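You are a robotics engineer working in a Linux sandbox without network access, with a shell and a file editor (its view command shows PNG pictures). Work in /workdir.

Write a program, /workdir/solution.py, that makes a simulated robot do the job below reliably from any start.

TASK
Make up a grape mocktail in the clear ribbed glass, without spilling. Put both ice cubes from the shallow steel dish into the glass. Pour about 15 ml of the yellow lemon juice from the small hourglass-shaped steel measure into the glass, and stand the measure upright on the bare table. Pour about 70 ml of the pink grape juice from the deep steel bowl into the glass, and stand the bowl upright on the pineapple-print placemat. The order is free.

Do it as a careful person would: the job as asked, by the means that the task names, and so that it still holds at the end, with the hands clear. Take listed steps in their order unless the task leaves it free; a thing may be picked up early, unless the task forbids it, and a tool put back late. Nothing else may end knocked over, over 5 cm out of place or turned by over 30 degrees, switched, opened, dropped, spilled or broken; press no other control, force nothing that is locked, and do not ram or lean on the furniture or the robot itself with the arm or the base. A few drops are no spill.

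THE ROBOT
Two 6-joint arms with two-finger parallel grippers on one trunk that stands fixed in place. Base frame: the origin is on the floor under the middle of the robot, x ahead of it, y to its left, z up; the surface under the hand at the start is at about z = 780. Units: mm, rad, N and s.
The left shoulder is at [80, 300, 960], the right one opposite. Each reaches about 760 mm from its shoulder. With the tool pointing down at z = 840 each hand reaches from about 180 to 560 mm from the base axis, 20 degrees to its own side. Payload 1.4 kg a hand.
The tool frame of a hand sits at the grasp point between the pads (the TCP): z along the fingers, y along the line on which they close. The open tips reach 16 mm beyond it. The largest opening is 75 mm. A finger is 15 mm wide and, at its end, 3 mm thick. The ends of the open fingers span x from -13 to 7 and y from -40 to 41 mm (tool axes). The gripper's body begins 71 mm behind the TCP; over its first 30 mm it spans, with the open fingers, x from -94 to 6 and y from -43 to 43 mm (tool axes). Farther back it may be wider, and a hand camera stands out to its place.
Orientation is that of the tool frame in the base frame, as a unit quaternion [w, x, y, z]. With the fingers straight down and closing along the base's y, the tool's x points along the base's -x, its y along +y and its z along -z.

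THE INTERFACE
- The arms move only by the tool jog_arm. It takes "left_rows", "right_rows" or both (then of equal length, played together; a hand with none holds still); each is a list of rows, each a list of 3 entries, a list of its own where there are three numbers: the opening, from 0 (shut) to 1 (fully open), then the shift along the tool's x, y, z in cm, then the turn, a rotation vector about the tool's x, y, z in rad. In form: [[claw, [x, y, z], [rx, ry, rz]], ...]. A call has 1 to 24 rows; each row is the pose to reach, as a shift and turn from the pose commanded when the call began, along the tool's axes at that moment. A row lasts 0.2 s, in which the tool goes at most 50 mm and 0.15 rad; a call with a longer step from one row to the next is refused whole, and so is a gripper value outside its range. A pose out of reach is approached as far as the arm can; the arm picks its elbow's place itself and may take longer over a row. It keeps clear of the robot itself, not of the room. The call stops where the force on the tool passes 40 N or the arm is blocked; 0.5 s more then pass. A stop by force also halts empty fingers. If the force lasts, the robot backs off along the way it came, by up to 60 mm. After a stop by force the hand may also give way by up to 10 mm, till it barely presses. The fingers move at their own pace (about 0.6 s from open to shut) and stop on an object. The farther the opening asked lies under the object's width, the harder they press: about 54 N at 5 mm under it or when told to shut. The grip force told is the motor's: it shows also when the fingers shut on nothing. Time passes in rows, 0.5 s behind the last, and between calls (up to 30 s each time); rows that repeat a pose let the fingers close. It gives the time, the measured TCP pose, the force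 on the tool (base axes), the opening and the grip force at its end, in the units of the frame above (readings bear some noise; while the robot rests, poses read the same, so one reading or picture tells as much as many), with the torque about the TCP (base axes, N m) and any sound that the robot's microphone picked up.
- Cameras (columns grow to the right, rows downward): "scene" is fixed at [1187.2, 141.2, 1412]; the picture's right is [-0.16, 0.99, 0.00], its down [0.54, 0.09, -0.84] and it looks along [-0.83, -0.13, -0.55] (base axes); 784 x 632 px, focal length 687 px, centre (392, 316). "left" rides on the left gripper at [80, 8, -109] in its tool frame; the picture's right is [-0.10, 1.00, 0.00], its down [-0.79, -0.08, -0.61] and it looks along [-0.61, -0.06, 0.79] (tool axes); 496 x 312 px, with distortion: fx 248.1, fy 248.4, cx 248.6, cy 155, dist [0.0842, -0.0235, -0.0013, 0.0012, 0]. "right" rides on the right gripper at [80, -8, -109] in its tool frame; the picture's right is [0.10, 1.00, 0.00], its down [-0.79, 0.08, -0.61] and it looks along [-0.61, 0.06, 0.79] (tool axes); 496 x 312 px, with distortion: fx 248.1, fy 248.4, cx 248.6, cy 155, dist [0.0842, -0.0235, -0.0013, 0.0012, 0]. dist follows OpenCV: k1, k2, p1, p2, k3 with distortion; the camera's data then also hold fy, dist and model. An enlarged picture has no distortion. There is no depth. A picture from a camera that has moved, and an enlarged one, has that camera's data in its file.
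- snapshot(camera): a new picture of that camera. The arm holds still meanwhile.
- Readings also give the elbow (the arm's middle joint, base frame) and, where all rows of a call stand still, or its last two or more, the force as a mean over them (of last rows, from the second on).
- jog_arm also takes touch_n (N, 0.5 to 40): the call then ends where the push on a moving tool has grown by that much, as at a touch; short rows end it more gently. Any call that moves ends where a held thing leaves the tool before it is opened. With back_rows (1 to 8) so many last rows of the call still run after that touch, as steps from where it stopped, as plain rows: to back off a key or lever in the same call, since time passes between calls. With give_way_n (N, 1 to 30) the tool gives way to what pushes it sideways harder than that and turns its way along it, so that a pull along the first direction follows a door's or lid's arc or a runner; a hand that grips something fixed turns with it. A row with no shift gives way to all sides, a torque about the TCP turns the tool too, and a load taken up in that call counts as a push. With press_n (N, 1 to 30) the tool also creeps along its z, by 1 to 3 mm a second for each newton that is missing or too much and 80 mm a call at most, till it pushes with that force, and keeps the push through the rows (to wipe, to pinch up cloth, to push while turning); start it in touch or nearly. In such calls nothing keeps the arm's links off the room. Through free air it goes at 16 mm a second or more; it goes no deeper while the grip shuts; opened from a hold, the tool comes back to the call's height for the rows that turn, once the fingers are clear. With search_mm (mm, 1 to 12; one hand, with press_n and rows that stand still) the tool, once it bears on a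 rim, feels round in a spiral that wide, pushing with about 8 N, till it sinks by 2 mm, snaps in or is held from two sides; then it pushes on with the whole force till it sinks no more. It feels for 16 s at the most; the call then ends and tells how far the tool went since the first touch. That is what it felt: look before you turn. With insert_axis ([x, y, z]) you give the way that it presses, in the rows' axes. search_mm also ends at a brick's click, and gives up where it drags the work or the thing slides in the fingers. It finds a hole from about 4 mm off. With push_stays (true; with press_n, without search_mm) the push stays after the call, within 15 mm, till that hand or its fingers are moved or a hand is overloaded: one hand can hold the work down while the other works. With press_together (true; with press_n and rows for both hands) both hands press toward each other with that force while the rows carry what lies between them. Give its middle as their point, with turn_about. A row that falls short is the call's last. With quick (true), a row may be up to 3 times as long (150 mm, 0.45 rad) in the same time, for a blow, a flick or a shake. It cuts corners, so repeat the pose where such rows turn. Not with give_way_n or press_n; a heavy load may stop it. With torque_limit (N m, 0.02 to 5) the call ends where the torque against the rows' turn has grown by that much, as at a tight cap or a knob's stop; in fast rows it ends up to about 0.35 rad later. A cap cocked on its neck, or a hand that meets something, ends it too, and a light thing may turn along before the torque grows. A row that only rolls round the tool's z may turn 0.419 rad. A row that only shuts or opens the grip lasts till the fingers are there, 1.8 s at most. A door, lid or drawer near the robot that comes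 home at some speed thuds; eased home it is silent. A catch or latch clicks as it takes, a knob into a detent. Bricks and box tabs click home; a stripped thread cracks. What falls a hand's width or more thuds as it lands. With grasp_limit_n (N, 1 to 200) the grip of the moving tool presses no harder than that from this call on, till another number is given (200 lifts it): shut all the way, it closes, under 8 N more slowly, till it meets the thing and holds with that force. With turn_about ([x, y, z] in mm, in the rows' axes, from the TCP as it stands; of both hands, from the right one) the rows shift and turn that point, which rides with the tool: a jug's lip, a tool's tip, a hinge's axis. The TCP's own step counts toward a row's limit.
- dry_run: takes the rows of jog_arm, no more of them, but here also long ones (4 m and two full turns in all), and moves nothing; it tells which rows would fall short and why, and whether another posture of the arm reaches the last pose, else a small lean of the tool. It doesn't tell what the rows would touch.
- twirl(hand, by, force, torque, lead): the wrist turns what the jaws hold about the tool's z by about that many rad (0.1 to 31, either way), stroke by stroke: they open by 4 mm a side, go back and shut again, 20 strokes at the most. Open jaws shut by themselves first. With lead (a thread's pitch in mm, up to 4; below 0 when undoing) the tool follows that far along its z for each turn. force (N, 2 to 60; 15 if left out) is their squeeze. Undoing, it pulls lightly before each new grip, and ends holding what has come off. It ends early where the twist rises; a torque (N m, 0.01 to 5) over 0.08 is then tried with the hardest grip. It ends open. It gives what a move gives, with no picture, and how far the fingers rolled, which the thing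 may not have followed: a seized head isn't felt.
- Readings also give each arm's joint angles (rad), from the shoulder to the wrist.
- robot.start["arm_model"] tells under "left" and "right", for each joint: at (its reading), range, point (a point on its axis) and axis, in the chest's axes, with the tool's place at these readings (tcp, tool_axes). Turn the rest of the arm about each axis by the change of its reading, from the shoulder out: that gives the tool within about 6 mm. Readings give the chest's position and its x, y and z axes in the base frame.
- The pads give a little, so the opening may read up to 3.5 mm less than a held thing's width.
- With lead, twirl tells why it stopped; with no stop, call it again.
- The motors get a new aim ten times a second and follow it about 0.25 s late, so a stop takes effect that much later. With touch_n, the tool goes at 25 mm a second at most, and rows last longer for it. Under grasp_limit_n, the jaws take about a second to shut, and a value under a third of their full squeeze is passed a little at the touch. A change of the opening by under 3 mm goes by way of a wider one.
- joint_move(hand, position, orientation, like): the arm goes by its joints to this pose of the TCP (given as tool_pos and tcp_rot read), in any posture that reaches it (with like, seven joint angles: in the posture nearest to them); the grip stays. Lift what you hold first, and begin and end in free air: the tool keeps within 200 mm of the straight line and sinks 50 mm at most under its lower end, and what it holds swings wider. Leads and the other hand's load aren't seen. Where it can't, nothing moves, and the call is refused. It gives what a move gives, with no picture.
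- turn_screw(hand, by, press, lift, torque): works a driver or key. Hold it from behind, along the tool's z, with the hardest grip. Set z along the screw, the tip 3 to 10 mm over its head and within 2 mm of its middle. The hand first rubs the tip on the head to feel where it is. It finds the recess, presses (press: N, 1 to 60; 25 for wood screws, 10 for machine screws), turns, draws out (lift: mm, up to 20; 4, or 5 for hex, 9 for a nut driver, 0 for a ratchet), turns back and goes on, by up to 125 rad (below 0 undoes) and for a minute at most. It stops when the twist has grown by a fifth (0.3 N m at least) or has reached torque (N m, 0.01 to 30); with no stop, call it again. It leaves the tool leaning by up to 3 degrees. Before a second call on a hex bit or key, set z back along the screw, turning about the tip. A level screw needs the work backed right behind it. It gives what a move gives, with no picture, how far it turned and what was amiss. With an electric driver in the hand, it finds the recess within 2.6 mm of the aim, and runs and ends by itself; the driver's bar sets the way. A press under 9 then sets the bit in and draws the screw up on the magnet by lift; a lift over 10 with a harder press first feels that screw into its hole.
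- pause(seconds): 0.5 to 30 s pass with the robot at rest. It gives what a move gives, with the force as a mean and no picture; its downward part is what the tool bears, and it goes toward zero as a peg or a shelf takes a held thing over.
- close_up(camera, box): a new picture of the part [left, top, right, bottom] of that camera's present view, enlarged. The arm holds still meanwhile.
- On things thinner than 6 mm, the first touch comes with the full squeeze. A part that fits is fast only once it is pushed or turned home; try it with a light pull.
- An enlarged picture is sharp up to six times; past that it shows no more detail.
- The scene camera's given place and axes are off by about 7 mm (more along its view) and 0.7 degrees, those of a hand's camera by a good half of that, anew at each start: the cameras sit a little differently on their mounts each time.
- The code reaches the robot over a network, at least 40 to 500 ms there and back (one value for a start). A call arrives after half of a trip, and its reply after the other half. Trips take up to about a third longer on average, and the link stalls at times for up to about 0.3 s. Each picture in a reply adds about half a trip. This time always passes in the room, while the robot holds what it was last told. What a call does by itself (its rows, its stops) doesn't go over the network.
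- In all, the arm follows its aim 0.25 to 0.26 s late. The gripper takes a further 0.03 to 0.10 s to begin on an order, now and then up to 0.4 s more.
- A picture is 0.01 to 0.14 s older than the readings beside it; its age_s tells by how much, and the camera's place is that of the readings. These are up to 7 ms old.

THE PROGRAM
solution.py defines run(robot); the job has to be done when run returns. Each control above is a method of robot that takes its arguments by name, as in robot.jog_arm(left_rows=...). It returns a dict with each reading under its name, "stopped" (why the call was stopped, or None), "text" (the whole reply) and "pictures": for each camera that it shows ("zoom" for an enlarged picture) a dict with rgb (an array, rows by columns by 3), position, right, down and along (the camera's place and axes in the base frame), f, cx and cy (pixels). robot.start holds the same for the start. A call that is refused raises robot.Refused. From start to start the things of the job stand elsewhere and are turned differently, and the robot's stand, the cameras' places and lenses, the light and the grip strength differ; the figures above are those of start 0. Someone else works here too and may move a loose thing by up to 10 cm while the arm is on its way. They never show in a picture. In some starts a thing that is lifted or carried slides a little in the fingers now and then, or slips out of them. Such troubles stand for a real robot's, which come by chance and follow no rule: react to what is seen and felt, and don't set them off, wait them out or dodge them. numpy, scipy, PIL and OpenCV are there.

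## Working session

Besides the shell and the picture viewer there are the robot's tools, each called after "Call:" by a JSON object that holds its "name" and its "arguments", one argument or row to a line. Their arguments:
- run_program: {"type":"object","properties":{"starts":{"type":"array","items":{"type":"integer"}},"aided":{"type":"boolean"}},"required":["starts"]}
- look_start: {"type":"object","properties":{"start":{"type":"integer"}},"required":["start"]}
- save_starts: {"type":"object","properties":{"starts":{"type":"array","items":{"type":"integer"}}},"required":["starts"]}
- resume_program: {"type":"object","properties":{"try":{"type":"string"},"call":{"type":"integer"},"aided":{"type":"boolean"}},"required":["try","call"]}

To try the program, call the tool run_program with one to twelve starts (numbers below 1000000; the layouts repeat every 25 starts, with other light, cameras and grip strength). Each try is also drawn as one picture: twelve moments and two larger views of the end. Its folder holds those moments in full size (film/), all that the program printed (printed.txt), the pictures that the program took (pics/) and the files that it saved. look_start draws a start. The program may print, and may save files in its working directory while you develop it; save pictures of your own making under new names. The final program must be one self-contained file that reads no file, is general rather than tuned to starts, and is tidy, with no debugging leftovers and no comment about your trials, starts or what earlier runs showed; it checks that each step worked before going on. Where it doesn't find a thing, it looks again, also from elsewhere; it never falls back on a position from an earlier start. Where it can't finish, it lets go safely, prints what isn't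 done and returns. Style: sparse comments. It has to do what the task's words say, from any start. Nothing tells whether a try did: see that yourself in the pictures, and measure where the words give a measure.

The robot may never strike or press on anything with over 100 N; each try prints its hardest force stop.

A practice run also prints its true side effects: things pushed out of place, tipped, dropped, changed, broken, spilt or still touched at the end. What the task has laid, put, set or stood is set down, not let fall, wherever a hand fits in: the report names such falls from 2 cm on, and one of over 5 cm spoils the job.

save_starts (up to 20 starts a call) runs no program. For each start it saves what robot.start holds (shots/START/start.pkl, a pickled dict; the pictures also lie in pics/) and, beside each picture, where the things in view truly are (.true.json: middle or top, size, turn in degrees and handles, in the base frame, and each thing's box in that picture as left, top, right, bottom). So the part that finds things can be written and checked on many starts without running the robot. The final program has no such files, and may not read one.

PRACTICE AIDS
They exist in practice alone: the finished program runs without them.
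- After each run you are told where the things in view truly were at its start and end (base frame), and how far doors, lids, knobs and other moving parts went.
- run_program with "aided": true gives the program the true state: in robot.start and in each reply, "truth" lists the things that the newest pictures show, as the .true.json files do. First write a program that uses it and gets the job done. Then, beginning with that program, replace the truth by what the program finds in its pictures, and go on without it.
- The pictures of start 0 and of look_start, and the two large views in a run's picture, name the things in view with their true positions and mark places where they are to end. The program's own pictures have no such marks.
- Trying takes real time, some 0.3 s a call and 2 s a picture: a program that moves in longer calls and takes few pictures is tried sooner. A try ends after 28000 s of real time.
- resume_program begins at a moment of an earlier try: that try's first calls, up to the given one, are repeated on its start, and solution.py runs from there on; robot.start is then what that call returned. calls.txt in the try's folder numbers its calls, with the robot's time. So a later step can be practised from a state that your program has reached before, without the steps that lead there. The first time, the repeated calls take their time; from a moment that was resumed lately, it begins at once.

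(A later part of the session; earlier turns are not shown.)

Call:
{"name": "resume_program", "arguments": {
  "try": "034_start131",
  "call": 214,
  "aided": true
}}

```text
start 131: the program ran to its end; ended at 422 s after 1 calls; force stops 0; side effects: spilled 7 ml or g; juice bowl was dropped, not set down; something was spilt; picture: runs/035_start131/film.png
truly, at the start (base frame, mm): ice cube middle [339.0, 397.0, 792.0], turned -104.0 degrees; ribbed glass middle [315.0, 188.0, 838.0], turned -45.0 degrees; ice cube middle [408.0, 345.0, 792.0], turned -3.0 degrees; spirit measure middle [239.0, -37.0, 824.0], turned 71.0 degrees; dark wooden table top [670.0, 200.0, 780.0], turned -90.0 degrees; steel bowl middle [684.0, 158.0, 812.0], turned 129.0 degrees; pineapple print placemat middle [648.0, 200.0, 781.0], its own corners [[468.0, 460.0, 781.0], [468.0, -60.0, 781.0], [828.0, -60.0, 781.0], [828.0, 460.0, 781.0]], 100% lying open; ice dish middle [370.0, 370.0, 798.0], turned -90.0 degrees; lemon half middle [525.0, -345.0, 813.0], turned -90.0 degrees; lemon half middle [560.0, -415.0, 811.0], turned 10.0 degrees; lemon half middle [615.0, -350.0, 814.0], turned -40.0 degrees; wooden board middle [580.0, -430.0, 788.0], turned -90.0 degrees; mint sprig middle [514.0, -506.0, 799.0], turned -105.0 degrees; black grape middle [524.0, 540.0, 791.0], turned -83.0 degrees; mint sprig middle [580.0, -511.0, 799.0], turned -80.0 degrees; black grape middle [556.0, 536.0, 791.0], turned 39.0 degrees
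truly, at the end (base frame, mm): ice cube middle [316.0, 194.0, 804.0], turned -57.0 degrees; ribbed glass middle [315.0, 188.0, 838.0], turned -45.0 degrees; ice cube middle [323.0, 187.0, 826.0], turned -15.0 degrees; spirit measure middle [298.0, -23.0, 824.0], turned 80.0 degrees; dark wooden table top [670.0, 200.0, 780.0], turned -90.0 degrees; steel bowl middle [682.0, 143.0, 812.0], turned 141.0 degrees; pineapple print placemat middle [648.0, 200.0, 781.0], its own corners [[468.0, 460.0, 781.0], [468.0, -60.0, 781.0], [828.0, -60.0, 781.0], [828.0, 460.0, 781.0]], 100% lying open; mint sprig middle [514.0, -506.0, 799.0], turned -105.0 degrees; lemon half middle [525.0, -345.0, 813.0], turned -90.0 degrees; lemon half middle [560.0, -415.0, 811.0], turned 10.0 degrees; bar spoon middle [865.0, 40.0, 784.0], turned -90.0 degrees; mint sprig middle [580.0, -511.0, 799.0], turned -80.0 degrees; wooden board middle [580.0, -430.0, 788.0], turned -90.0 degrees; lemon half middle [615.0, -350.0, 814.0], turned -40.0 degrees; mint sprig middle [645.0, -491.0, 799.0], turned -55.0 degrees; wooden muddler middle [802.0, -178.0, 796.0], turned -86.0 degrees
034_start131 6.3 [639.5, 122.8, 856.3]
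0.0 [646.1, 122.2, 988.4] None
```

```bash
cd /workdir && ls && ls runs 2>/dev/null | tail -20; cat solution.py; wc -l src/*.py
```

```text
build.sh
dev
exp
pics
runs
shots
solution.py
src
src_017
src_019
src_024
src_028
src_029
src_031
start0
view
032_start147
032_start148
032_start166
032_start216
032_start69
032_start81
033_start166
033_start69
033_start81
034_start130
034_start131
034_start138
034_start141
034_start143
034_start144
034_start147
034_start148
034_start216
034_start81
035_start131
import pickle
def run(robot):
    for name,n in (('033_start81',227),('034_start131',215)):
        T=[]
        with open(f'/workdir/runs/{name}/tape.pkl','rb') as f:
            for _ in range(n+1): T.append(pickle.load(f))
        if abs(T[n-1][2]['left_tool_pos'][1]-robot.start['left_tool_pos'][1])<20:
            print(name,robot.start['left_opening'],robot.start['left_tool_pos'])
            r=robot.jog_arm(**T[n][1]); print(r['left_opening'],r['left_tool_pos'],r['stopped'])
  109 src/00_base.py
  118 src/05_things.py
  136 src/10_kin.py
  248 src/20_view.py
  196 src/30_find.py
  221 src/40_plan.py
  114 src/50_arm.py
  200 src/60_body.py
  165 src/70_scout.py
  371 src/80_job.py
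 1878 total
```

```bash
cd /workdir && cat src/80_job.py
```

```text
# The job

class Job:
    """Each step can be taken up again from wherever a trouble left it."""

    def __init__(self, robot):
        self.vessels = self.glass, self.dish, self.measure, self.bowl = Glass(), Dish(), Measure(), Bowl()
        self.body = Body(robot, self.vessels)
        self.rig, self.scout = self.body.rig, Scout(self.body)
        self.arm = self.body.arms['left']
        self.held = self.grip = self.first_grip = self.width = self.home = self.way_out = None
        self.cubes_in, self.lost_at, self.served = 0, [], set()

    def joints(self, T):
        return self.rig.joints(self.arm.side, T)

    def employ(self, arm):
        self.arm = self.body.at_work = arm
        self.make_way()

    def make_way(self):
        self.body.park(self.body.other(self.arm))

    def check(self, *vessels, **options):
        for vessel in vessels:
            self.scout.check(vessel, **options)
        self.make_way()

    def locate(self, *vessels):
        self.body.at_work = None
        for vessel in vessels:
            self.scout.locate(vessel)

    def come_above(self, poses):
        """Travels to above the first pose that it finds a way to, and looks whether the way down is still clear."""
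        arm, body, q = self.arm, self.body, self.joints(np.array(poses))
        body.rise(arm)
        self.check_hold()
        for choice in varied(q, 24):
            down = way_up(body.room(arm), q[choice])[::-1]
            path = body.way(arm, down[0], self.grip)
            if path is not None:
                arm.follow(path, CARRY if len(arm.cargo) else FREE)
                self.check_hold()
                near = [v for v in self.vessels if v in self.scout.in_sight and v.distance(origin(poses[choice])) < 260]
                self.check(*near, unless_hidden=True)
                return choice, down
        raise Trouble(f'the {arm.side} arm finds no clear way')

    def hold(self, vessel, grip):
        self.held, self.grip, self.width, vessel.at = vessel, grip, self.arm.opening, None
        self.scout.in_sight.discard(vessel)
        self.arm.carry(place(inverse(grip), vessel.skin()), vessel.mass + vessel.juice / 1000)

    def regard(self, to_pour=False):
        """Looks how the vessel sits in the fingers, and gives its pose."""
        self.width = self.arm.opening
        pose = self.scout.in_hand(self.held, self.arm, self.grip)
        self.hold(self.held, inverse(pose) @ self.arm.tool())
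        if to_pour and self.hangs_badly():
            raise Moved(f'the {self.held.name} hangs from the fingertips')
        return pose

    def hangs_badly(self):
        return origin(self.grip - self.first_grip)[2] > 9

    def check_hold(self):
        if self.held and self.arm.opening < self.held.widths[0]:
            raise Trouble(f'the {self.held.name} has slipped out')
        if self.held and self.arm.opening < self.width - .9:
            self.regard()
            raise Moved(f'the {self.held.name} has slid in the fingers')

    def release(self, opening):
        self.held = self.grip = None
        self.arm.carry()
        self.arm.grip(opening)

    # Ice

    def add_ice(self):
        while self.dish not in self.served:
            if len(self.arm.cargo) and not self.held and len(self.drop_poses(self.arm)):
                self.drop_cube()
            self.let_go()
            self.locate(self.glass, self.dish)
            cubes = self.scout.cubes_in_dish(self.dish, 1 if self.cubes_in + len(self.lost_at) >= 2 else 3)
            if cubes or self.cubes_in < 2:
                self.take_cube(cubes or self.scout.stray_cubes(self.lost_at[::-1] + [self.dish.at, self.glass.at]))
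            else:
                self.served.add(self.dish)

    def take_cube(self, cubes, opening=38):
        grips, awkward = cube_grips()
        lifts, plans = shift(np.outer([0, 20, 60], UP)), []
        for arm in self.body.calibrated:
            room = self.body.room(arm, opening=opening, floor=TABLE - 10)
            room.other = np.zeros((1, 3)), np.zeros(1)
            for cube in cubes if len(self.drop_poses(arm)) else ():
                worth = merit(room, self.rig.joints(arm.side, lifts @ (cube @ grips)[:, None]), 6, 0) - awkward
                plans.append((worth.max(), arm, cube, grips[worth.argmax()]))
        worth, arm, cube, grip = max(plans, key=lambda plan: plan[0], default=[-1] * 4)
        if worth < -.9:
            raise Trouble('an ice cube is out of reach')
        self.employ(arm)
        arm.claw = opening
        arm.follow(self.come_above([lifts[2] @ cube @ grip])[1], CARRY)
        arm.line(shift(34 * UP) @ cube @ grip)
        arm.settle(2.5)
        seen = self.scout.cube_at(origin(cube))
        if seen is None:
            raise Moved('an ice cube has been moved')
        self.make_way()
        pose = seen @ turn(UP, np.pi / 2 * np.round((level_turn(cube) - level_turn(seen)) / (np.pi / 2))) @ grip
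        try:
            arm.line(shift(30 * UP) @ pose)
            arm.line(pose)
            arm.settle()
            arm.grip(0, grasp_limit_n=20)
            if not 16 < arm.opening < 31:
                self.release(opening)
                raise Trouble('the fingers did not get hold of the ice cube')
            arm.carry(place(inverse(grip), CUBE * .7 * BALL - CUBE_HEIGHT / 2 * UP))
            self.home = pose
        finally:
            arm.line(lifts[2] @ pose)

    def drop_poses(self, arm):
        poses = shift(self.glass.at - 4 * UP) @ turn(UP, around(36)) @ slanted(20 * DEG) @ shift(2 * X)
        q = self.rig.joints(arm.side, shift(np.outer([0, 55], UP)) @ poses[:, None])
        room = self.body.room(arm, opening=32, load=())
        room.other = np.zeros((1, 3)), np.zeros(1)
        return poses[ranking(merit(room, q, 6, 2), .1 * travel(q[:, 1], arm.goal))]

    def drop_cube(self):
        arm, glass = self.arm, self.glass
        self.employ(arm)
        poses, planned_at = self.drop_poses(arm), glass.at
        choice, _ = self.come_above(shift(55 * UP) @ poses)
        pose = shift(glass.at - planned_at) @ poses[choice]
        unchanged = self.scout.watch(glass.lower_half())
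        try:
            arm.line(shift(36 * UP) @ pose)
            arm.settle(2.5)
            arm.line(pose)
            arm.settle(2)
            self.check(glass)
            arm.grip(0)
            if arm.opening < 14:
                raise Trouble('the ice cube has slipped out')
            self.release(arm.opening + 9)
        finally:
            arm.line(shift(55 * UP) @ pose)
        if unchanged():
            self.lost_at.append(glass.at)
            raise Trouble('the ice cube has not arrived in the glass')
        self.cubes_in += 1

    # Juices

    def add_juice(self, vessel):
        if self.held is not vessel or self.hangs_badly():
            self.let_go()
            if vessel in self.served and self.stands_right(vessel):
                return
            self.locate(self.glass, vessel)
            self.take(vessel)
        if vessel not in self.served:
            self.pour(vessel)
        self.stand(vessel)
        if not self.stands_right(vessel):
            raise Trouble(f'the {vessel.name} does not stand where it should')

    def stands_right(self, vessel):
        self.locate(vessel)
        return vessel.room_to_spare(place(inverse(self.rig.mat()), vessel.at)) > 0

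    def pour_plans(self, arm, vessel, grip, room, start):
        """Directions and spins to pour with, the best first, and the merit of that one."""
        direction, spin = combinations(around(24), vessel.spins)
        tilts = np.array([0, .25, .6, 1, 1.06]) * vessel.last
        poses = pour_poses(vessel, self.glass, direction[:, None], spin[:, None], tilts[None])
        q = self.rig.joints(arm.side, poses @ grip)
        worth = merit(room, q, 7)
        if worth.max() > 0:
            gaps = self.body.sight_gaps(arm, q[worth > 0, 2], self.glass.at + self.glass.ring(6), room.load)
            worth[worth > 0] *= np.interp((gaps > 0).mean(0), [0, .6], [.6, 1])
        order = ranking(worth, .15 * travel(q[:, 0], start))
        return direction[order], spin[order], worth.max()

    def plan_take(self, vessel):
        plans, facings = [], turn(UP, around(72))
        for arm in self.body.calibrated:
            for grip, way, awkward in vessel.grips():
                lifts = shift(np.outer([0, .5, 1], vessel.hover * way))
                q = self.rig.joints(arm.side, shift(vessel.at) @ facings[:, None] @ lifts @ grip)
                worth = merit(self.body.room(arm, vessel, opening=vessel.opening), q)
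                if worth.max() < 0:
                    continue
                load = place(inverse(grip), vessel.skin())
                room = self.body.room(arm, vessel, opening=np.mean(vessel.widths), load=load)
                pouring = self.pour_plans(arm, vessel, grip, room, q[worth.argmax(), 0])[2]
                if pouring > 0:
                    plans.append((worth.max() + pouring - awkward, arm, grip, way, facings[worth.argmax()]))
        if not plans:
            raise Trouble(f'neither arm can take the {vessel.name} and pour it')
        return max(plans, key=lambda plan: plan[0])[1:]

    def take(self, vessel):
        self.clear_hands()
        arm, grip, way, facing = self.plan_take(vessel)
        self.employ(arm)
        arm.claw = vessel.opening
        arm.follow(self.come_above([shift(vessel.at) @ facing @ shift(vessel.hover * way) @ grip])[1], CARRY)
        self.check(vessel)
        pose = shift(vessel.at) @ facing
        try:
            arm.line(pose @ shift(.8 * vessel.hover * way) @ grip)
            arm.settle(3)
            arm.line(pose @ grip)
            arm.settle()
            self.check(vessel)
            arm.grip(0, grasp_limit_n=200)
            if not vessel.widths[0] < arm.opening < vessel.widths[1]:
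                raise Trouble(f'the fingers did not get hold of the {vessel.name}')
        except Trouble:
            self.release(vessel.opening)
            arm.line(pose @ shift(vessel.hover * way) @ grip)
            raise
        self.home, self.first_grip, self.way_out = pose, grip, inverse(grip) @ shift(vessel.hover * way) @ grip
        self.hold(vessel, grip)
        arm.line(shift(25 * UP) @ pose @ grip)
        try:
            self.check_hold()
        except Moved:
            if self.hangs_badly():
                self.set_down(vessel, pose)
            raise

    def pour(self, vessel):
        arm, glass = self.arm, self.glass
        self.employ(arm)
        directions, spins, _ = self.pour_plans(arm, vessel, self.grip, self.body.room(arm), arm.goal)
        choice, _ = self.come_above(pour_poses(vessel, glass, directions, spins, np.zeros(1)) @ self.grip)

        def poses(*tilts):
            return pour_poses(vessel, glass, directions[choice], spins[choice], np.linspace(*tilts, 30)) @ self.grip

        def tip(first, last, pace):
            arm.follow(self.joints(poses(first, last)), pace)

        self.regard(to_pour=True)
        self.make_way()
        arm.follow(way_up(self.body.room(arm), self.joints(poses(0, 0)[0]))[::-1], CARRY)
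        try:
            tip(0, vessel.ready, (80, .25, 2))
            tilt = lean(self.regard(to_pour=True))
            for _ in range(3):
                self.check(glass)
                first = min(tilt, vessel.last - vessel.pace[1] / 4)
                tip(tilt, first, CREEP)
                arm.settle()
                tip(first, vessel.last, vessel.pace)
                arm.send([arm.aim] * 10)
                vessel.juice = vessel.keeps
                tilt = lean(self.regard())
                if tilt > vessel.last - vessel.slack:
                    break
        finally:
            self.make_way()
            tilt = lean(arm.tool() @ inverse(self.grip))
            tip(tilt, min(tilt, vessel.ready), (150, .5, 1))
            tip(min(tilt, vessel.ready), 0, CARRY)
        if not self.scout.level_has_sunk(vessel, self.regard()):
            raise Trouble(f'the juice in the {vessel.name} is not seen at the level that should remain')
        self.served.add(vessel)

    def stand(self, vessel, even_unseen=False):
        arm = self.arm
        self.employ(arm)
        spots = level_grid(origin(self.home), 180, 15).reshape(-1, 3)
        spots = spots[vessel.room_to_spare(place(inverse(self.rig.mat()), spots)) > 30]
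        poses = (shift(spots)[:, None] @ turn(UP, around(36))).reshape(-1, 4, 4)
        tools = poses @ self.grip
        q = self.joints(np.stack([tools, shift(25 * UP) @ tools, tools @ self.way_out], 1))
        worth = merit(self.body.room(arm, opening=vessel.opening, floor=TABLE - 40), q, 30)
        poses = poses[ranking(worth, norm(origin(poses - self.home)) / 500 + .1 * travel(q[:, 0], arm.goal))]
        choice, down = self.come_above(shift(25 * UP) @ poses @ self.grip)
        arm.follow(down, CARRY)
        with suppress(*[Trouble] * even_unseen):
            self.regard()
        self.set_down(vessel, poses[choice])

    def set_down(self, vessel, pose):
        arm = self.arm
        self.make_way()
        arm.line(shift(7 * UP) @ pose @ self.grip)
        arm.settle(2)
        arm.line(shift(-UP) @ pose @ self.grip, (20, .1, 1))
        arm.carry(arm.cargo)
        arm.follow([arm.goal])
        out = pose @ self.grip @ self.way_out
        vessel.at = origin(pose)
        self.release(vessel.opening)
        arm.line(out)
        self.body.rise(arm)

    # All together

    def recover(self):
        arm = self.arm
        if len(arm.cargo):
            arm.grip(0)
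            if arm.opening < (self.held.widths[0] if self.held else 14):
                if self.held:
                    print(f'The {self.held.name} has slipped out of the fingers; juice may have been spilt.')
                    self.held.at = np.r_[origin(arm.tool() @ inverse(self.grip))[:2], self.held.top]
                else:
                    self.lost_at.append(origin(arm.tool()))
                self.release(10)
        self.body.rise(arm)

    def attempt(self, step, *arguments):
        """Takes a step until it works, and gives what stood in its way otherwise."""
        patience = 4
        for arm in self.body.arms.values():
            arm.snags.clear()
        while True:
            try:
                self.recover()
                return step(*arguments)
            except (Trouble, self.body.robot.Refused) as trouble:
                if isinstance(trouble, Moved):
                    patience -= .4
                else:
                    patience -= 1
                    self.arm.snags.append(self.arm.q)
                if patience <= 0:
                    return trouble

    def let_go(self):
        if self.held:
            self.stand(self.held, even_unseen=True)
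        elif len(self.arm.cargo):
            self.arm.follow(self.come_above([shift(60 * UP) @ self.home])[1], CARRY)
            self.arm.line(shift(5 * UP) @ self.home)
            self.release(self.arm.opening + 9)

    def clear_hands(self):
        self.let_go()
        for arm in self.body.arms.values():
            self.body.park(arm)


def run(robot):
    job = Job(robot)
    trouble = job.attempt(job.body.calibrate)
    if trouble:
        print(f'Nothing is done: {trouble}.')
        return
    for vessel in job.vessels:
        job.attempt(job.locate, vessel)
    steps = {'putting both ice cubes into the glass': [job.add_ice],
             'pouring the lemon juice and standing the measure on the table': [job.add_juice, job.measure],
             'pouring the grape juice and standing the bowl on the placemat': [job.add_juice, job.bowl],
             'getting the hands clear': [job.clear_hands]}
    # The second round sees to it that each step still holds.
    troubles = {task: job.attempt(*steps[task]) for task in [*steps, *steps]}
    for task, trouble in troubles.items():
        if trouble:
            print(f'Not done: {task} ({trouble}).')
```

```bash
cd /workdir && cat src/00_base.py src/05_things.py src/10_kin.py src/40_plan.py
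```

```text
"""Grape mocktail: two ice cubes, then lemon juice, then grape juice go into the ribbed glass.

Lengths are in mm, angles in rad, volumes in ml. A pose is a 4x4 matrix in the table's frame,
which is the base frame as corrected by sighting the placemat with all three cameras.
"""
from contextlib import suppress
from functools import partial

import cv2
import numpy as np
from scipy.ndimage import maximum_filter
from scipy.optimize import least_squares
from scipy.spatial.transform import Rotation

DEG = np.pi / 180
X, Y, UP = np.eye(3)
TABLE = 780.0
MAT_TOP = TABLE + 1
AHEAD = np.array([600.0, 0.0, MAT_TOP])
MAT_HALF = np.array([180.0, 260.0])
CUBE, CUBE_HEIGHT, DISH_FLOOR = 24.0, 21.0, TABLE + 2


class Trouble(Exception):
    """A step cannot go on as planned."""


class Moved(Trouble):
    """Something is no longer where it was seen."""


# Geometry

def norm(v):
    return np.linalg.norm(v, axis=-1)


def unit(v):
    return v / norm(v)[..., None]


def heading(angle):
    return np.stack([np.cos(angle), np.sin(angle), np.zeros_like(angle)], -1)


def bearing(v):
    return np.arctan2(v[..., 1], v[..., 0])


def wrap(angle, period=2 * np.pi):
    return (angle + period / 2) % period - period / 2


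def around(n):
    return np.arange(n) * 2 * np.pi / n


def combinations(*axes):
    return [a.ravel() for a in np.meshgrid(*axes, indexing='ij')]


def joined(*groups):
    return [np.concatenate(arrays) for arrays in zip(*groups)]


def shift(v):
    v = np.asarray(v, float)
    T = np.tile(np.eye(4), v.shape[:-1] + (1, 1))
    T[..., :3, 3] = v
    return T


def turn(axis, angle=1.0):
    v = np.asarray(axis, float) * np.asarray(angle, float)[..., None]
    T = np.tile(np.eye(4), v.shape[:-1] + (1, 1))
    T[..., :3, :3] = Rotation.from_rotvec(v.reshape(-1, 3)).as_matrix().reshape(v.shape + (3,))
    return T


def turn_of(T):
    return Rotation.from_matrix(T[..., :3, :3].reshape(-1, 3, 3)).as_rotvec().reshape(T.shape[:-2] + (3,))


def origin(T):
    return T[..., :3, 3]


def inverse(T):
    return np.linalg.inv(T)


def place(T, points):
    return np.asarray(points, float) @ np.swapaxes(T[..., :3, :3], -1, -2) + (
        T[..., None, :3, 3] if np.ndim(points) > 1 else origin(T))


def level_turn(T):
    """The turn about the vertical that leaves only the lean of a pose."""
    return np.arctan2(T[1, 0] - T[0, 1], T[0, 0] + T[1, 1])


def lean(T):
    return np.arccos(np.clip(T[..., 2, 2], -1, 1))


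def between(a, b, n):
    return a + np.linspace(0, 1, n).reshape((n,) + (1,) * np.ndim(a)) * (b - a)


# The vessels

class Vessel:
    """A round vessel. Its frame sits in the middle of its rim; outline lists (depth under the rim, radius)."""

    wall, stands_on, flanks = np.inf, TABLE, 0.0

    def __init__(self):
        self.depths, self.radii = np.array(self.outline, float).T
        self.radius, self.height = self.radii[0], self.depths[-1]
        self.top = self.stands_on + self.height
        self.at = None

    def girth(self, depth):
        return np.interp(depth, self.depths, self.radii)

    def ring(self, n=72):
        return heading(around(n)) * (self.radius - self.bead) - self.bead * UP

    def rim(self, eye):
        """The rim's edges as seen by an eye in the vessel's frame: points, their directions and their weights."""
        ring = self.ring()
        along = np.cross(UP, unit(ring))
        bead = self.bead * unit(np.cross(along, eye - ring)) * np.sign(eye[2])
        shown = (((eye - ring) * ring).sum(1) > 0) | (unit(eye)[2] > .1)
        return joined((ring + bead, along, .7 * shown), (ring - bead, along, .3 * shown))

    def contour(self, eye):
        """Like rim, with the flanks and the foot as well."""
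        depth, side = combinations(np.linspace(.12, .96, 30) * self.height, [-1, 1])
        girth, slope = self.girth(depth), self.girth(depth + .5) - self.girth(depth - .5)
        cosine = (girth - slope * (eye[2] + depth)) / norm(eye[:2])
        out, foot = heading(bearing(eye) + side * np.arccos(cosine.clip(-1, 1))), heading(around(40))
        points, ways, shown = joined(
            (out * girth[:, None] - np.outer(depth, UP), out * slope[:, None] - UP, abs(cosine) < .8),
            (foot * self.radii[-1] - self.height * UP, np.cross(UP, foot), foot @ eye > 0))
        for gone in np.arange(3, 120, 3):
            p = points + gone * unit(eye - points)
            shown &= norm(p[:, :2]) >= np.interp(-p[:, 2], self.depths, self.radii + gone / 16 - 1, 0, 0)
        return joined(self.rim(eye), (points, ways, self.flanks * shown))

    def shore(self, depth, eye):
        """Like rim, for the edge of a juice that stands at a depth under the rim."""
        out = heading(around(90))
        points = out * (self.girth(depth) - .8) - depth * UP
        in_mouth = points + (eye - points) * depth / (eye[2] + depth)
        return points, np.cross(UP, out), norm(in_mouth) < .9 * self.radius

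    def skin(self):
        depth, angle = combinations(np.linspace(0, self.height, 6), around(20))
        return heading(angle) * self.girth(depth)[:, None] - depth[:, None] * UP

    def distance(self, points):
        d = points - self.at
        aside = norm(d[..., :2]) - self.girth(-d[..., 2])
        aside = np.maximum(aside, -aside - self.wall)
        return np.where((aside > 0) & (d[..., 2] > 0), np.hypot(aside, d[..., 2]), np.maximum(aside, d[..., 2]))


def slanted(slant):
    """Fingers down; a positive slant lowers the camera's side."""
    return turn(Y, np.pi - np.asarray(slant))


class Glass(Vessel):
    name, outline, bead, wall = 'glass', [(0, 34), (115, 29)], .9, 2.5

    def lower_half(self):
        return np.vstack([level_grid(self.at - depth * UP, 18, 6).reshape(-1, 3) for depth in range(55, 100, 5)])


class Dish(Vessel):
    name, outline, bead, wall = 'ice dish', [(0, 78), (36, 71)], 1.3, 5.5


class Measure(Vessel):
    """Keeps 10 of its 25 ml at its last tilt. It has to be tipped briskly, or the juice creeps down its side."""

    name, outline, bead, flanks = 'measure', [(0, 21.5), (53, 8.6), (88, 19)], .4, 1.0
    opening, widths, hover = 64, (13, 31), 85
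    mass, juice, keeps, levels = .045, 25, 10, [(6, 19), (22, 33)]
    ready, last, slack, pace = 18 * DEG, 56.5 * DEG, 4.5 * DEG, (300, 1.3, 0)
    spins, insets = around(24), (np.array([0, 18, 40]) * DEG, [-8, 19, 32])

    def grips(self):
        """At the waist: the tool in the vessel's frame, the way out of that grip, and how awkward it is."""
        for slant in (-40, -33, -46):
            grip = shift(-(self.depths[1] - 1) * UP) @ slanted(slant * DEG) @ shift([1, 0, -3])
            yield grip, UP, abs(slant + 40) / 40

    def room_to_spare(self, on_mat):
        """How far a place lies inside the bare strip of table between the robot and the placemat."""
        return ([95, 400] - abs(on_mat[..., :2] + [MAT_HALF[0] + 115, 0])).min(-1)


class Bowl(Vessel):
    """Keeps 20 of its 90 ml at its last tilt."""

    name, outline, bead = 'bowl', [(0, 70), (3, 70), (10, 60.5), (20, 55.3), (35, 50.4), (62, 44.5)], 1.3
    stands_on = MAT_TOP
    opening, widths, hover = 30, (1.5, 13), 60
    mass, juice, keeps, levels = .16, 90, 20, [(46.5, 50.5), (53.5, 61)]
    ready, last, slack, pace = 30 * DEG, 56 * DEG, 2 * DEG, (100, .21, 1)
    spins, insets = np.arange(75, 286, 15) * DEG, (np.array([0, 30]) * DEG, [8, 25])

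    def grips(self):
        """On the wall, where the outer finger bridges from the rim's bead to the side."""
        for slant, depth in ((25, 22), (35, 22), (45, 22), (50, 19), (57, 17), (63, 15), (68, 14)):
            bridge = depth + min(7 / np.sin(slant * DEG), 13 / np.cos(slant * DEG))
            wall = shift([self.radius - 3, 0, -self.bead]) @ turn(Y, 19 * DEG + np.arctan(7.4 / bridge))
            for quarter in (-np.pi / 2, np.pi / 2):
                grip = wall @ shift(-depth * UP) @ turn(UP, quarter) @ slanted(slant * DEG)
                yield grip, wall[:3, 2], slant / 400 + (22 - depth) / 30

    def room_to_spare(self, on_mat):
        return (MAT_HALF - 50 - abs(on_mat[..., :2])).min(-1)


# The arms. Joints: yaw, shoulder, elbow, wrist pitch, wrist swing, roll.

SIDES = {'left': 1.0, 'right': -1.0}
UPPER, FORE, BEND, LINK, HAND, CRANK = 264.0, 252.3, 0.2403, 74.0, 166.4, 44.0
LOW = np.array([-2.58, -1.535, 0.42, -1.535, -1.50, -2.059])
HIGH = np.array([2.58, 2.059, 3.054, 1.535, 1.50, 2.059])
STEADY_ELBOW = .85
APPROACH = [0, 4, 5]
LINK_MASS = np.array([1.2, 0.85, 0.45, 0.35, 0.6])
STIFFNESS = np.array([80, 80, 80, 10, 10, 10])
WOBBLE = np.array([.06, .015, .03, .04, .04, .02]) * DEG


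def root(side):
    return np.array([60.0, 300.0 * SIDES[side], 960.0])


def chain(side, q):
    """Tool pose, and a point on each joint's axis with that axis, of an ideal arm."""
    out = heading(q[..., 0])
    across = np.cross(UP, out)

    def way(a):
        return np.sin(a)[..., None] * out + np.cos(a)[..., None] * UP

    pitch = q[..., 1] + q[..., 2] + q[..., 3]
    shoulder = root(side) + 20 * out
    elbow = shoulder + UPPER * way(q[..., 1])
    wrist = elbow + FORE * way(q[..., 1] + q[..., 2] - BEND)
    knuckle = wrist + LINK * way(pitch)
    T = (shift(knuckle) @ turn(UP, q[..., 0]) @ turn(Y, pitch) @ turn(X, q[..., 4]) @ turn(UP, q[..., 5])
         @ shift([CRANK, 0, HAND]))
    points = np.stack([shoulder - 20 * out, shoulder, elbow, wrist, knuckle, knuckle], -2)
    axes = np.stack([UP + 0 * out, across, across, across, way(pitch + np.pi / 2), T[..., :3, 2]], -2)
    return T, points, axes


def solve(side, T):
    """Joints of an ideal arm for tool poses; NaN where out of reach."""
    k = place(T, [-CRANK, 0, -HAND]) - root(side)
    yaw = bearing(k)
    M = turn(UP, -yaw) @ T
    pitch = np.arctan2(M[..., 0, 2], M[..., 2, 2]) % (2 * np.pi)
    r = norm(k[..., :2]) - 20 - LINK * np.sin(pitch)
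    z = k[..., 2] - LINK * np.cos(pitch)
    c = (r * r + z * z - UPPER ** 2 - FORE ** 2) / (2 * UPPER * FORE)
    bend = np.arccos(np.where(abs(c) <= 1, c, np.nan))
    lift = np.arctan2(r, z) - np.arctan2(FORE * np.sin(bend), UPPER + FORE * c)
    return np.stack([yaw, lift, bend + BEND, pitch - lift - bend - BEND,
                     -np.arcsin(np.clip(M[..., 1, 2], -1, 1)), np.arctan2(M[..., 1, 0], M[..., 1, 1])], -1)


def leeway(q):
    return np.nan_to_num(np.minimum(q - LOW, HIGH - q).min(-1), nan=-9.0)


def weight_torque(points, axes, where, mass):
    return (np.cross(where[..., None, :] - points, -0.00981 * mass * UP) * axes).sum(-1)


def own_torque(side, q):
    T, P, axes = chain(side, q)
    middles = [(P[..., i, :] + P[..., i + 1, :]) / 2 for i in (1, 2, 3, 4)] + [P[..., 4, :] + 60 * T[..., :3, 2]]
    return sum(weight_torque(P, axes, c, m) * (np.arange(6) <= i + 1)
               for i, (c, m) in enumerate(zip(middles, LINK_MASS)))


def flex(weight, rub=0.0):
    """How far the joints give and shift in their gears under the torques of weight and friction (N m)."""
    return .06 * (weight + rub) / STIFFNESS + .184 * DEG * np.tanh((weight + .24 * rub) / .086)


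def small_move(v):
    return shift(v[..., :3]) @ turn(v[..., 3:])


class Rig:
    """How the real arms and cameras differ from their readings, and where the placemat lies."""

    ARM = {'foot': [4.5, 3.5, 3.5, .12 * DEG, .4 * DEG, .1 * DEG],
           'zero': np.array([.8, .7, .6, 2.3, 1.8, 2.2]) * DEG,
           'mount': [3.5, 3, 5.5, .3 * DEG, .3 * DEG, .3 * DEG]}
    SHARED = {'scene': [6, 6, 10, .5 * DEG, .5 * DEG, .5 * DEG],
              'mat': [50, 50, 0, 0, 0, 5 * DEG],
              'trunk': [.5 * DEG, 1.5 * DEG, .6 * DEG]}

    def __init__(self):
        spreads = dict(self.SHARED, **{s + k: v for s in SIDES for k, v in self.ARM.items()})
        ends = np.cumsum([len(v) for v in spreads.values()])
        self.part = {k: slice(e - len(v), e) for (k, v), e in zip(spreads.items(), ends)}
        self.spread = np.concatenate(list(spreads.values()))
        self.x = np.zeros(len(self.spread))
        self.mat_guess = np.eye(4)

    def __getitem__(self, name):
        return self.x[self.part[name]] * self.spread[self.part[name]]

    def mat(self):
        return self.mat_guess @ small_move(self['mat'])

    def stand(self, side):
        foot = root(side) - 110 * UP
        middle = foot * [1, 0, 1]
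        return (shift(middle) @ turn(self['trunk']) @ shift(foot - middle) @ small_move(self[side + 'foot'])
                @ shift(-foot))

    def error(self, side, q):
        return self[side + 'zero'] + flex(own_torque(side, np.nan_to_num(q)))

    def tool(self, side, q):
        return self.stand(side) @ chain(side, q + self.error(side, q))[0]

    def joints(self, side, T):
        q = solve(side, inverse(self.stand(side)) @ T)
        return q - self.error(side, q - self.error(side, q))

    def adjust(self, sights, rounds=3):
        """Robust Gauss-Newton on the sights' misses (in standard deviations); gives the strain that remains."""
        def misses():
            return np.concatenate([sight() for sight in sights])

        for _ in range(rounds):
            r, columns = misses(), []
            for i in range(len(self.x)):
                self.x[i] += 1e-3
                columns.append((misses() - r) * 1e3 if self.spread[i] else 0 * r)
                self.x[i] -= 1e-3
            J = np.array(columns)
            weighted = J / np.maximum(abs(r) / max(.7, np.percentile(abs(r), 93)), 1) ** 2
            self.x -= np.linalg.solve(weighted @ J.T + np.eye(len(self.x)), weighted @ r + self.x)
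        return norm(np.r_[misses(), self.x])

    def explains(self, sights):
        return norm(self.x) < 11 and all(np.mean(sight() ** 2) < 1 for sight in sights)


# Clearance

FINGER_Z = np.array([13, 5, -5, -17, -29, -41, -50, -58])
FINGER_BACK = np.array([-3, -9, -18, -29, -41, -55, -72, -94])
FINGER_THICK = np.array([3, 4.5, 6.5, 10, 14.5, 19.5, 24, 28])
FINGER_FRONT = 7.0
HIGH_ENOUGH = TABLE + 120
PLATFORM = np.array([[-80, -447, 700], [162, 447, 853]])


def hand_parts(opening):
    """Points on the two fingers and on the gripper's body, in the tool's frame."""
    fingers = [[(x, side * (opening / 2 + y), z) for z, back, thick in zip(FINGER_Z, FINGER_BACK, FINGER_THICK)
                for x, y in ((FINGER_FRONT, 0), (FINGER_FRONT, thick), (back, 0), (back, thick), (back / 2, thick))]
               for side in (-1, 1)]
    body = [(x, y, z) for z, half in ((-71, max(43, opening / 2 + 28)), (-95, 43))
            for x in np.linspace(-94, 8, 5) for y in np.linspace(-half, half, 5) if z > -80 or abs(y) == half]
    return [np.array(part, float) for part in (*fingers, body)]


def arm_balls(rig, side, q):
    """Balls that cover an arm: the first 9 its inner part, the last 7 its hand (the last 2 the gripper)."""
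    T, P, axes = chain(side, q + rig.error(side, q))
    base, shoulder, elbow, wrist, knuckle = (P[..., i, :] for i in range(5))
    balls = [(base - 80 * UP, 45), (shoulder - 10 * UP, 52)]
    balls += [(shoulder + t * (elbow - shoulder), 40) for t in (.2, .4, .6, .8)] + [(elbow, 62)]
    balls += [(elbow + t * (wrist - elbow), 42) for t in (.25, .45, .65, .85)] + [(wrist, 46)]
    balls += [(knuckle - d * axes[..., 4, :], 39) for d in (0, 35, 65)]
    balls += [(place(T, p), r) for p, r in (([-44, 0, -122], 36), ([-82, 0, -102], 20), ([20, 0, -129], 12),
                                            ([50, 0, -129], 12), ([86, 0, -127], 21), ([-44, 0, -72], 62),
                                            ([-8, 0, -14], 32))]
    return place(rig.stand(side), np.stack([p for p, _ in balls], -2)), np.array([r for _, r in balls], float)


def ball_gap(a, ra, b, rb):
    return (norm(a[..., :, None, :] - b[..., None, :, :]) - ra[:, None] - rb).min((-1, -2))


class Room:
    """What an arm has to stay clear of: its opening and load are given, and balls that cover the other arm."""

    def __init__(self, arm, vessels, other, opening, load, floor=TABLE):
        self.rig, self.side, self.snags, self.other, self.floor = arm.rig, arm.side, arm.snags, other, floor
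        self.vessels = [v for v in vessels if v.at is not None]
        self.points = np.vstack([*hand_parts(opening), np.reshape(load, (-1, 3))])
        self.load = np.reshape(load, (-1, 3))[::3]

    def distance(self, p):
        beyond = np.maximum(PLATFORM[0] - p, p - PLATFORM[1])
        on_mat = place(inverse(self.rig.mat()), p)
        gaps = [p[..., 2] - self.floor, norm(beyond.clip(0)), norm(p[..., :2] - [-55, 0]) - 45,
                # Beside and behind the placemat stand other people's things.
                np.maximum(MAT_HALF[0] + 45 - on_mat[..., 0], on_mat[..., 2] - 480),
                np.maximum(np.maximum(MAT_HALF[1] + 110 - abs(on_mat[..., 1]), -MAT_HALF[0] - on_mat[..., 0]),
                           on_mat[..., 2] - 60)]
        return np.min(gaps + [v.distance(p) for v in self.vessels], 0)

    def gap(self, q):
        flat = np.reshape(q, (-1, 6))
        gaps = np.full(len(flat), -999.0)
        valid = np.flatnonzero(leeway(flat) > 0)
        for part in np.array_split(valid, len(valid) // 1000 + 1) if len(valid) else ():
            T = self.rig.tool(self.side, flat[part])
            balls, radii = arm_balls(self.rig, self.side, flat[part])
            found = [self.distance(place(T, self.points)).min(-1),
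                     (self.distance(balls[:, 6:-2]) - radii[6:-2]).min(-1),
                     ball_gap(balls[:, :9], radii[:9], balls[:, -7:], radii[-7:])]
            if len(self.load):
                load = place(T, self.load), np.full(len(self.load), 8.0)
                found.append(ball_gap(balls[:, :12], radii[:12], *load))
                balls, radii = np.concatenate([balls, load[0]], 1), np.r_[radii, load[1]]
            gaps[part] = np.min(found + [ball_gap(balls[:, 6:], radii[6:], *self.other) - 15], 0)
        return gaps.reshape(np.shape(q)[:-1])


# Planning

def densify(knots, step):
    parts = [between(a, b, int(np.max(abs(b - a) / step)) + 2)[1:] for a, b in zip(knots, knots[1:])]
    return np.vstack([knots[0]] + parts)


def route(room, a, b, joints=lambda s: s, step=.03, scatter=.45, wanted=30.0):
    """Joints along a clear way from state a to b; it may be as tight as its ends only near them."""
    rng = np.random.default_rng(0)
    ends = room.gap(joints(np.array([a, b])))
    spare = min(.05, leeway(joints(np.array([a, b]))).min() - .01)
    ways = [[a, b]]
    for size in np.linspace(.15, 1.6, 240):
        along = np.sort(rng.uniform(0, 1, rng.integers(1, 3)))
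        aside = rng.normal(size=len(a)) + .5 * rng.normal(size=(len(along), len(a)))
        ways.append([a, *(a + along[:, None] * (b - a) + aside * scatter * size), b])
    best = (-np.inf, None)
    for knots in ways:
        q = joints(densify(knots, step))
        if leeway(q).min() < spare or abs(np.diff(q, axis=0)).max() > .3:
            continue
        gone = np.r_[0, np.cumsum(abs(np.diff(q, axis=0)).max(1))] * 60
        need = np.minimum(np.minimum(ends[0] + gone, ends[1] + gone[-1] - gone) - 3, wanted)
        gap = room.gap(q)
        if (gap >= need).all():
            return q
        if (gap >= np.minimum(need, 10)).all() and (gap - need).min() > best[0]:
            best = (gap - need).min(), q
    return best[1]


def upright_route(room, start, end, grip):
    """Like route, for a hand whose vessel has to stay upright."""
    knuckle, base = place(grip, [-CRANK, 0, -HAND]), root(room.side)

    def state(q):
        V = room.rig.tool(room.side, q) @ inverse(grip)
        k = place(V, knuckle) - base
        spin = level_turn(V)
        return np.r_[bearing(k), norm(k[:2]), k[2], spin - bearing(k), turn_of(turn(UP, -spin) @ V)]

    def joints(s):
        V = (shift(base + heading(s[:, 0]) * s[:, 1:2] + s[:, 2:3] * UP) @ turn(UP, s[:, 0] + s[:, 3])
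             @ turn(s[:, 4:]) @ shift(-knuckle))
        return room.rig.joints(room.side, V @ grip)

    a, b = state(start), state(end)
    short = wrap(b[3] - a[3])
    for spin in (short, short - np.copysign(2 * np.pi, short)):
        b[3] = a[3] + spin
        q = route(room, a, b, joints, np.array([.025, 10, 10, .04, .03, .03, .03]),
                  np.array([.2, 60, 70, .3, 0, 0, 0]), 22.0)
        if q is not None:
            return q
    return None


def way_up(room, q):
    """Joints along a lift that takes the hand and its load above the vessels, as far as the arm can do that."""
    T = room.rig.tool(room.side, q)
    height = HIGH_ENOUGH + 20 - place(T, room.points)[:, 2].min()
    best = q[None]
    for pull in (0, .3, -.3, .8) * int(height > 5):
        path = room.rig.joints(room.side, shift(between(0 * UP, height * (UP - pull * heading(q[0])), 16)) @ T)
        good = (leeway(path) > min(.06, leeway(q) - .01)) & (room.gap(path) > min(room.gap(q) - 3, 8))
        best = max(best, path[np.cumprod(good) > 0], key=len)
    return best


def merit(room, q, enough=15.0, least=4.0):
    """How comfortable each row of postures is, up to about 1; less where a step failed, negative if it won't do."""
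    spare = leeway(q).min(-1)
    score = np.full(spare.shape, -1.0)
    valid = spare > .06
    if valid.any():
        gap = room.gap(q[valid]).min(-1)
        score[valid] = np.where(gap > least, np.minimum(np.minimum(gap / enough, np.sqrt(spare[valid] / .4)), 1)
                                + .1 * np.minimum(spare[valid], .8) + np.minimum(gap, 40) / 400, -1)
    for snag in room.snags:
        score[(score > 0) & (travel(q[..., APPROACH], snag[APPROACH]).min(-1) < .35)] *= .75
    return score


def travel(a, b):
    return np.nan_to_num(abs(a - b).max(-1))


def ranking(merits, costs):
    order = np.argsort(costs - merits)
    return order[merits[order] > 0]


def varied(q, count):
    """Indices of the first postures that differ clearly from one another."""
    chosen = []
    for i, posture in enumerate(q):
        if len(chosen) < count and (travel(q[chosen], posture) > .25).all():
            chosen.append(i)
    return chosen


def viewpoints(room, lens, targets, lowest=38 * DEG, count=4000):
    """Clear postures whose camera has a target in the free part of its picture, and the camera's poses."""
    rng = np.random.default_rng(0)

    def some(low, high):
        return rng.uniform(low, high, count)

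    target = targets[rng.integers(0, len(targets), count)]
    cameras = (shift(target) @ turn(UP, some(0, 2 * np.pi)) @ turn(Y, np.pi / 2 + some(lowest, 87 * DEG))
               @ shift(np.outer(some(240, 440), -UP)) @ turn(UP, some(0, 2 * np.pi))
               @ turn(X, some(-23 * DEG, -17 * DEG)) @ turn(Y, some(-25 * DEG, 25 * DEG)))
    q = room.rig.joints(room.side, cameras @ inverse(lens.read))
    good = (leeway(q) > .12) & (q[:, 2] > STEADY_ELBOW)
    good[good] = room.gap(q[good]) > 35
    q, cameras, target = q[good], cameras[good], target[good]
    sight = np.swapaxes(between(target, origin(cameras), 12), 0, 1), np.linspace(45, 0, 12)
    balls, radii = arm_balls(room.rig, room.side, q)
    good = np.minimum(ball_gap(*sight, balls[:, :12], radii[:12]), ball_gap(*sight, *room.other) + 45) > 0
    return q[good], cameras[good]


def pour_poses(vessel, glass, direction, spin, tilt, clear=8.0):
    """The vessel tilted toward a direction, its lip over the glass and its wall just clear of the rim."""
    inset = np.interp(tilt, *vessel.insets)
    depth = np.linspace(0, vessel.height, 180)
    wall = place(turn(Y, tilt), np.outer(vessel.girth(depth) - vessel.radius, X) - np.outer(depth, UP))
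    outside = np.maximum(-wall[..., 0] - inset[..., None], 0)
    height = (np.sqrt(np.maximum(clear ** 2 - outside ** 2, 0)) - wall[..., 2] - 30 * (outside - clear).clip(0)).max(-1)
    lip = (inset - glass.radius)[..., None] * X + height[..., None] * UP
    return (shift(glass.at) @ turn(UP, direction) @ shift(lip) @ turn(Y, tilt) @ shift(-vessel.radius * X)
            @ turn(UP, spin))


def cube_grips(count=3000):
    """Tool poses in the frame of a cube (in the middle of its top), and how awkward each one is."""
    rng = np.random.default_rng(0)
    x = rng.uniform(-1, 1, (count, 4)) * rng.uniform(0, 1, (count, 1)) ** .5
    slant = rng.uniform(0, 60 * DEG, count)
    grips = (turn(UP, rng.integers(0, 4, count) * np.pi / 2 + x[:, 0] * 18 * DEG) @ shift(-8 * UP)
             @ turn(X, x[:, 1] * 15 * DEG) @ shift(np.outer(x[:, 2], 5 * X) + np.outer(x[:, 3], 2 * Y))
             @ slanted(slant) @ shift([-2, 0, -8]))
    return grips, .12 * (x * x).sum(1) + .3 * (slant - 15 * DEG) ** 2
```

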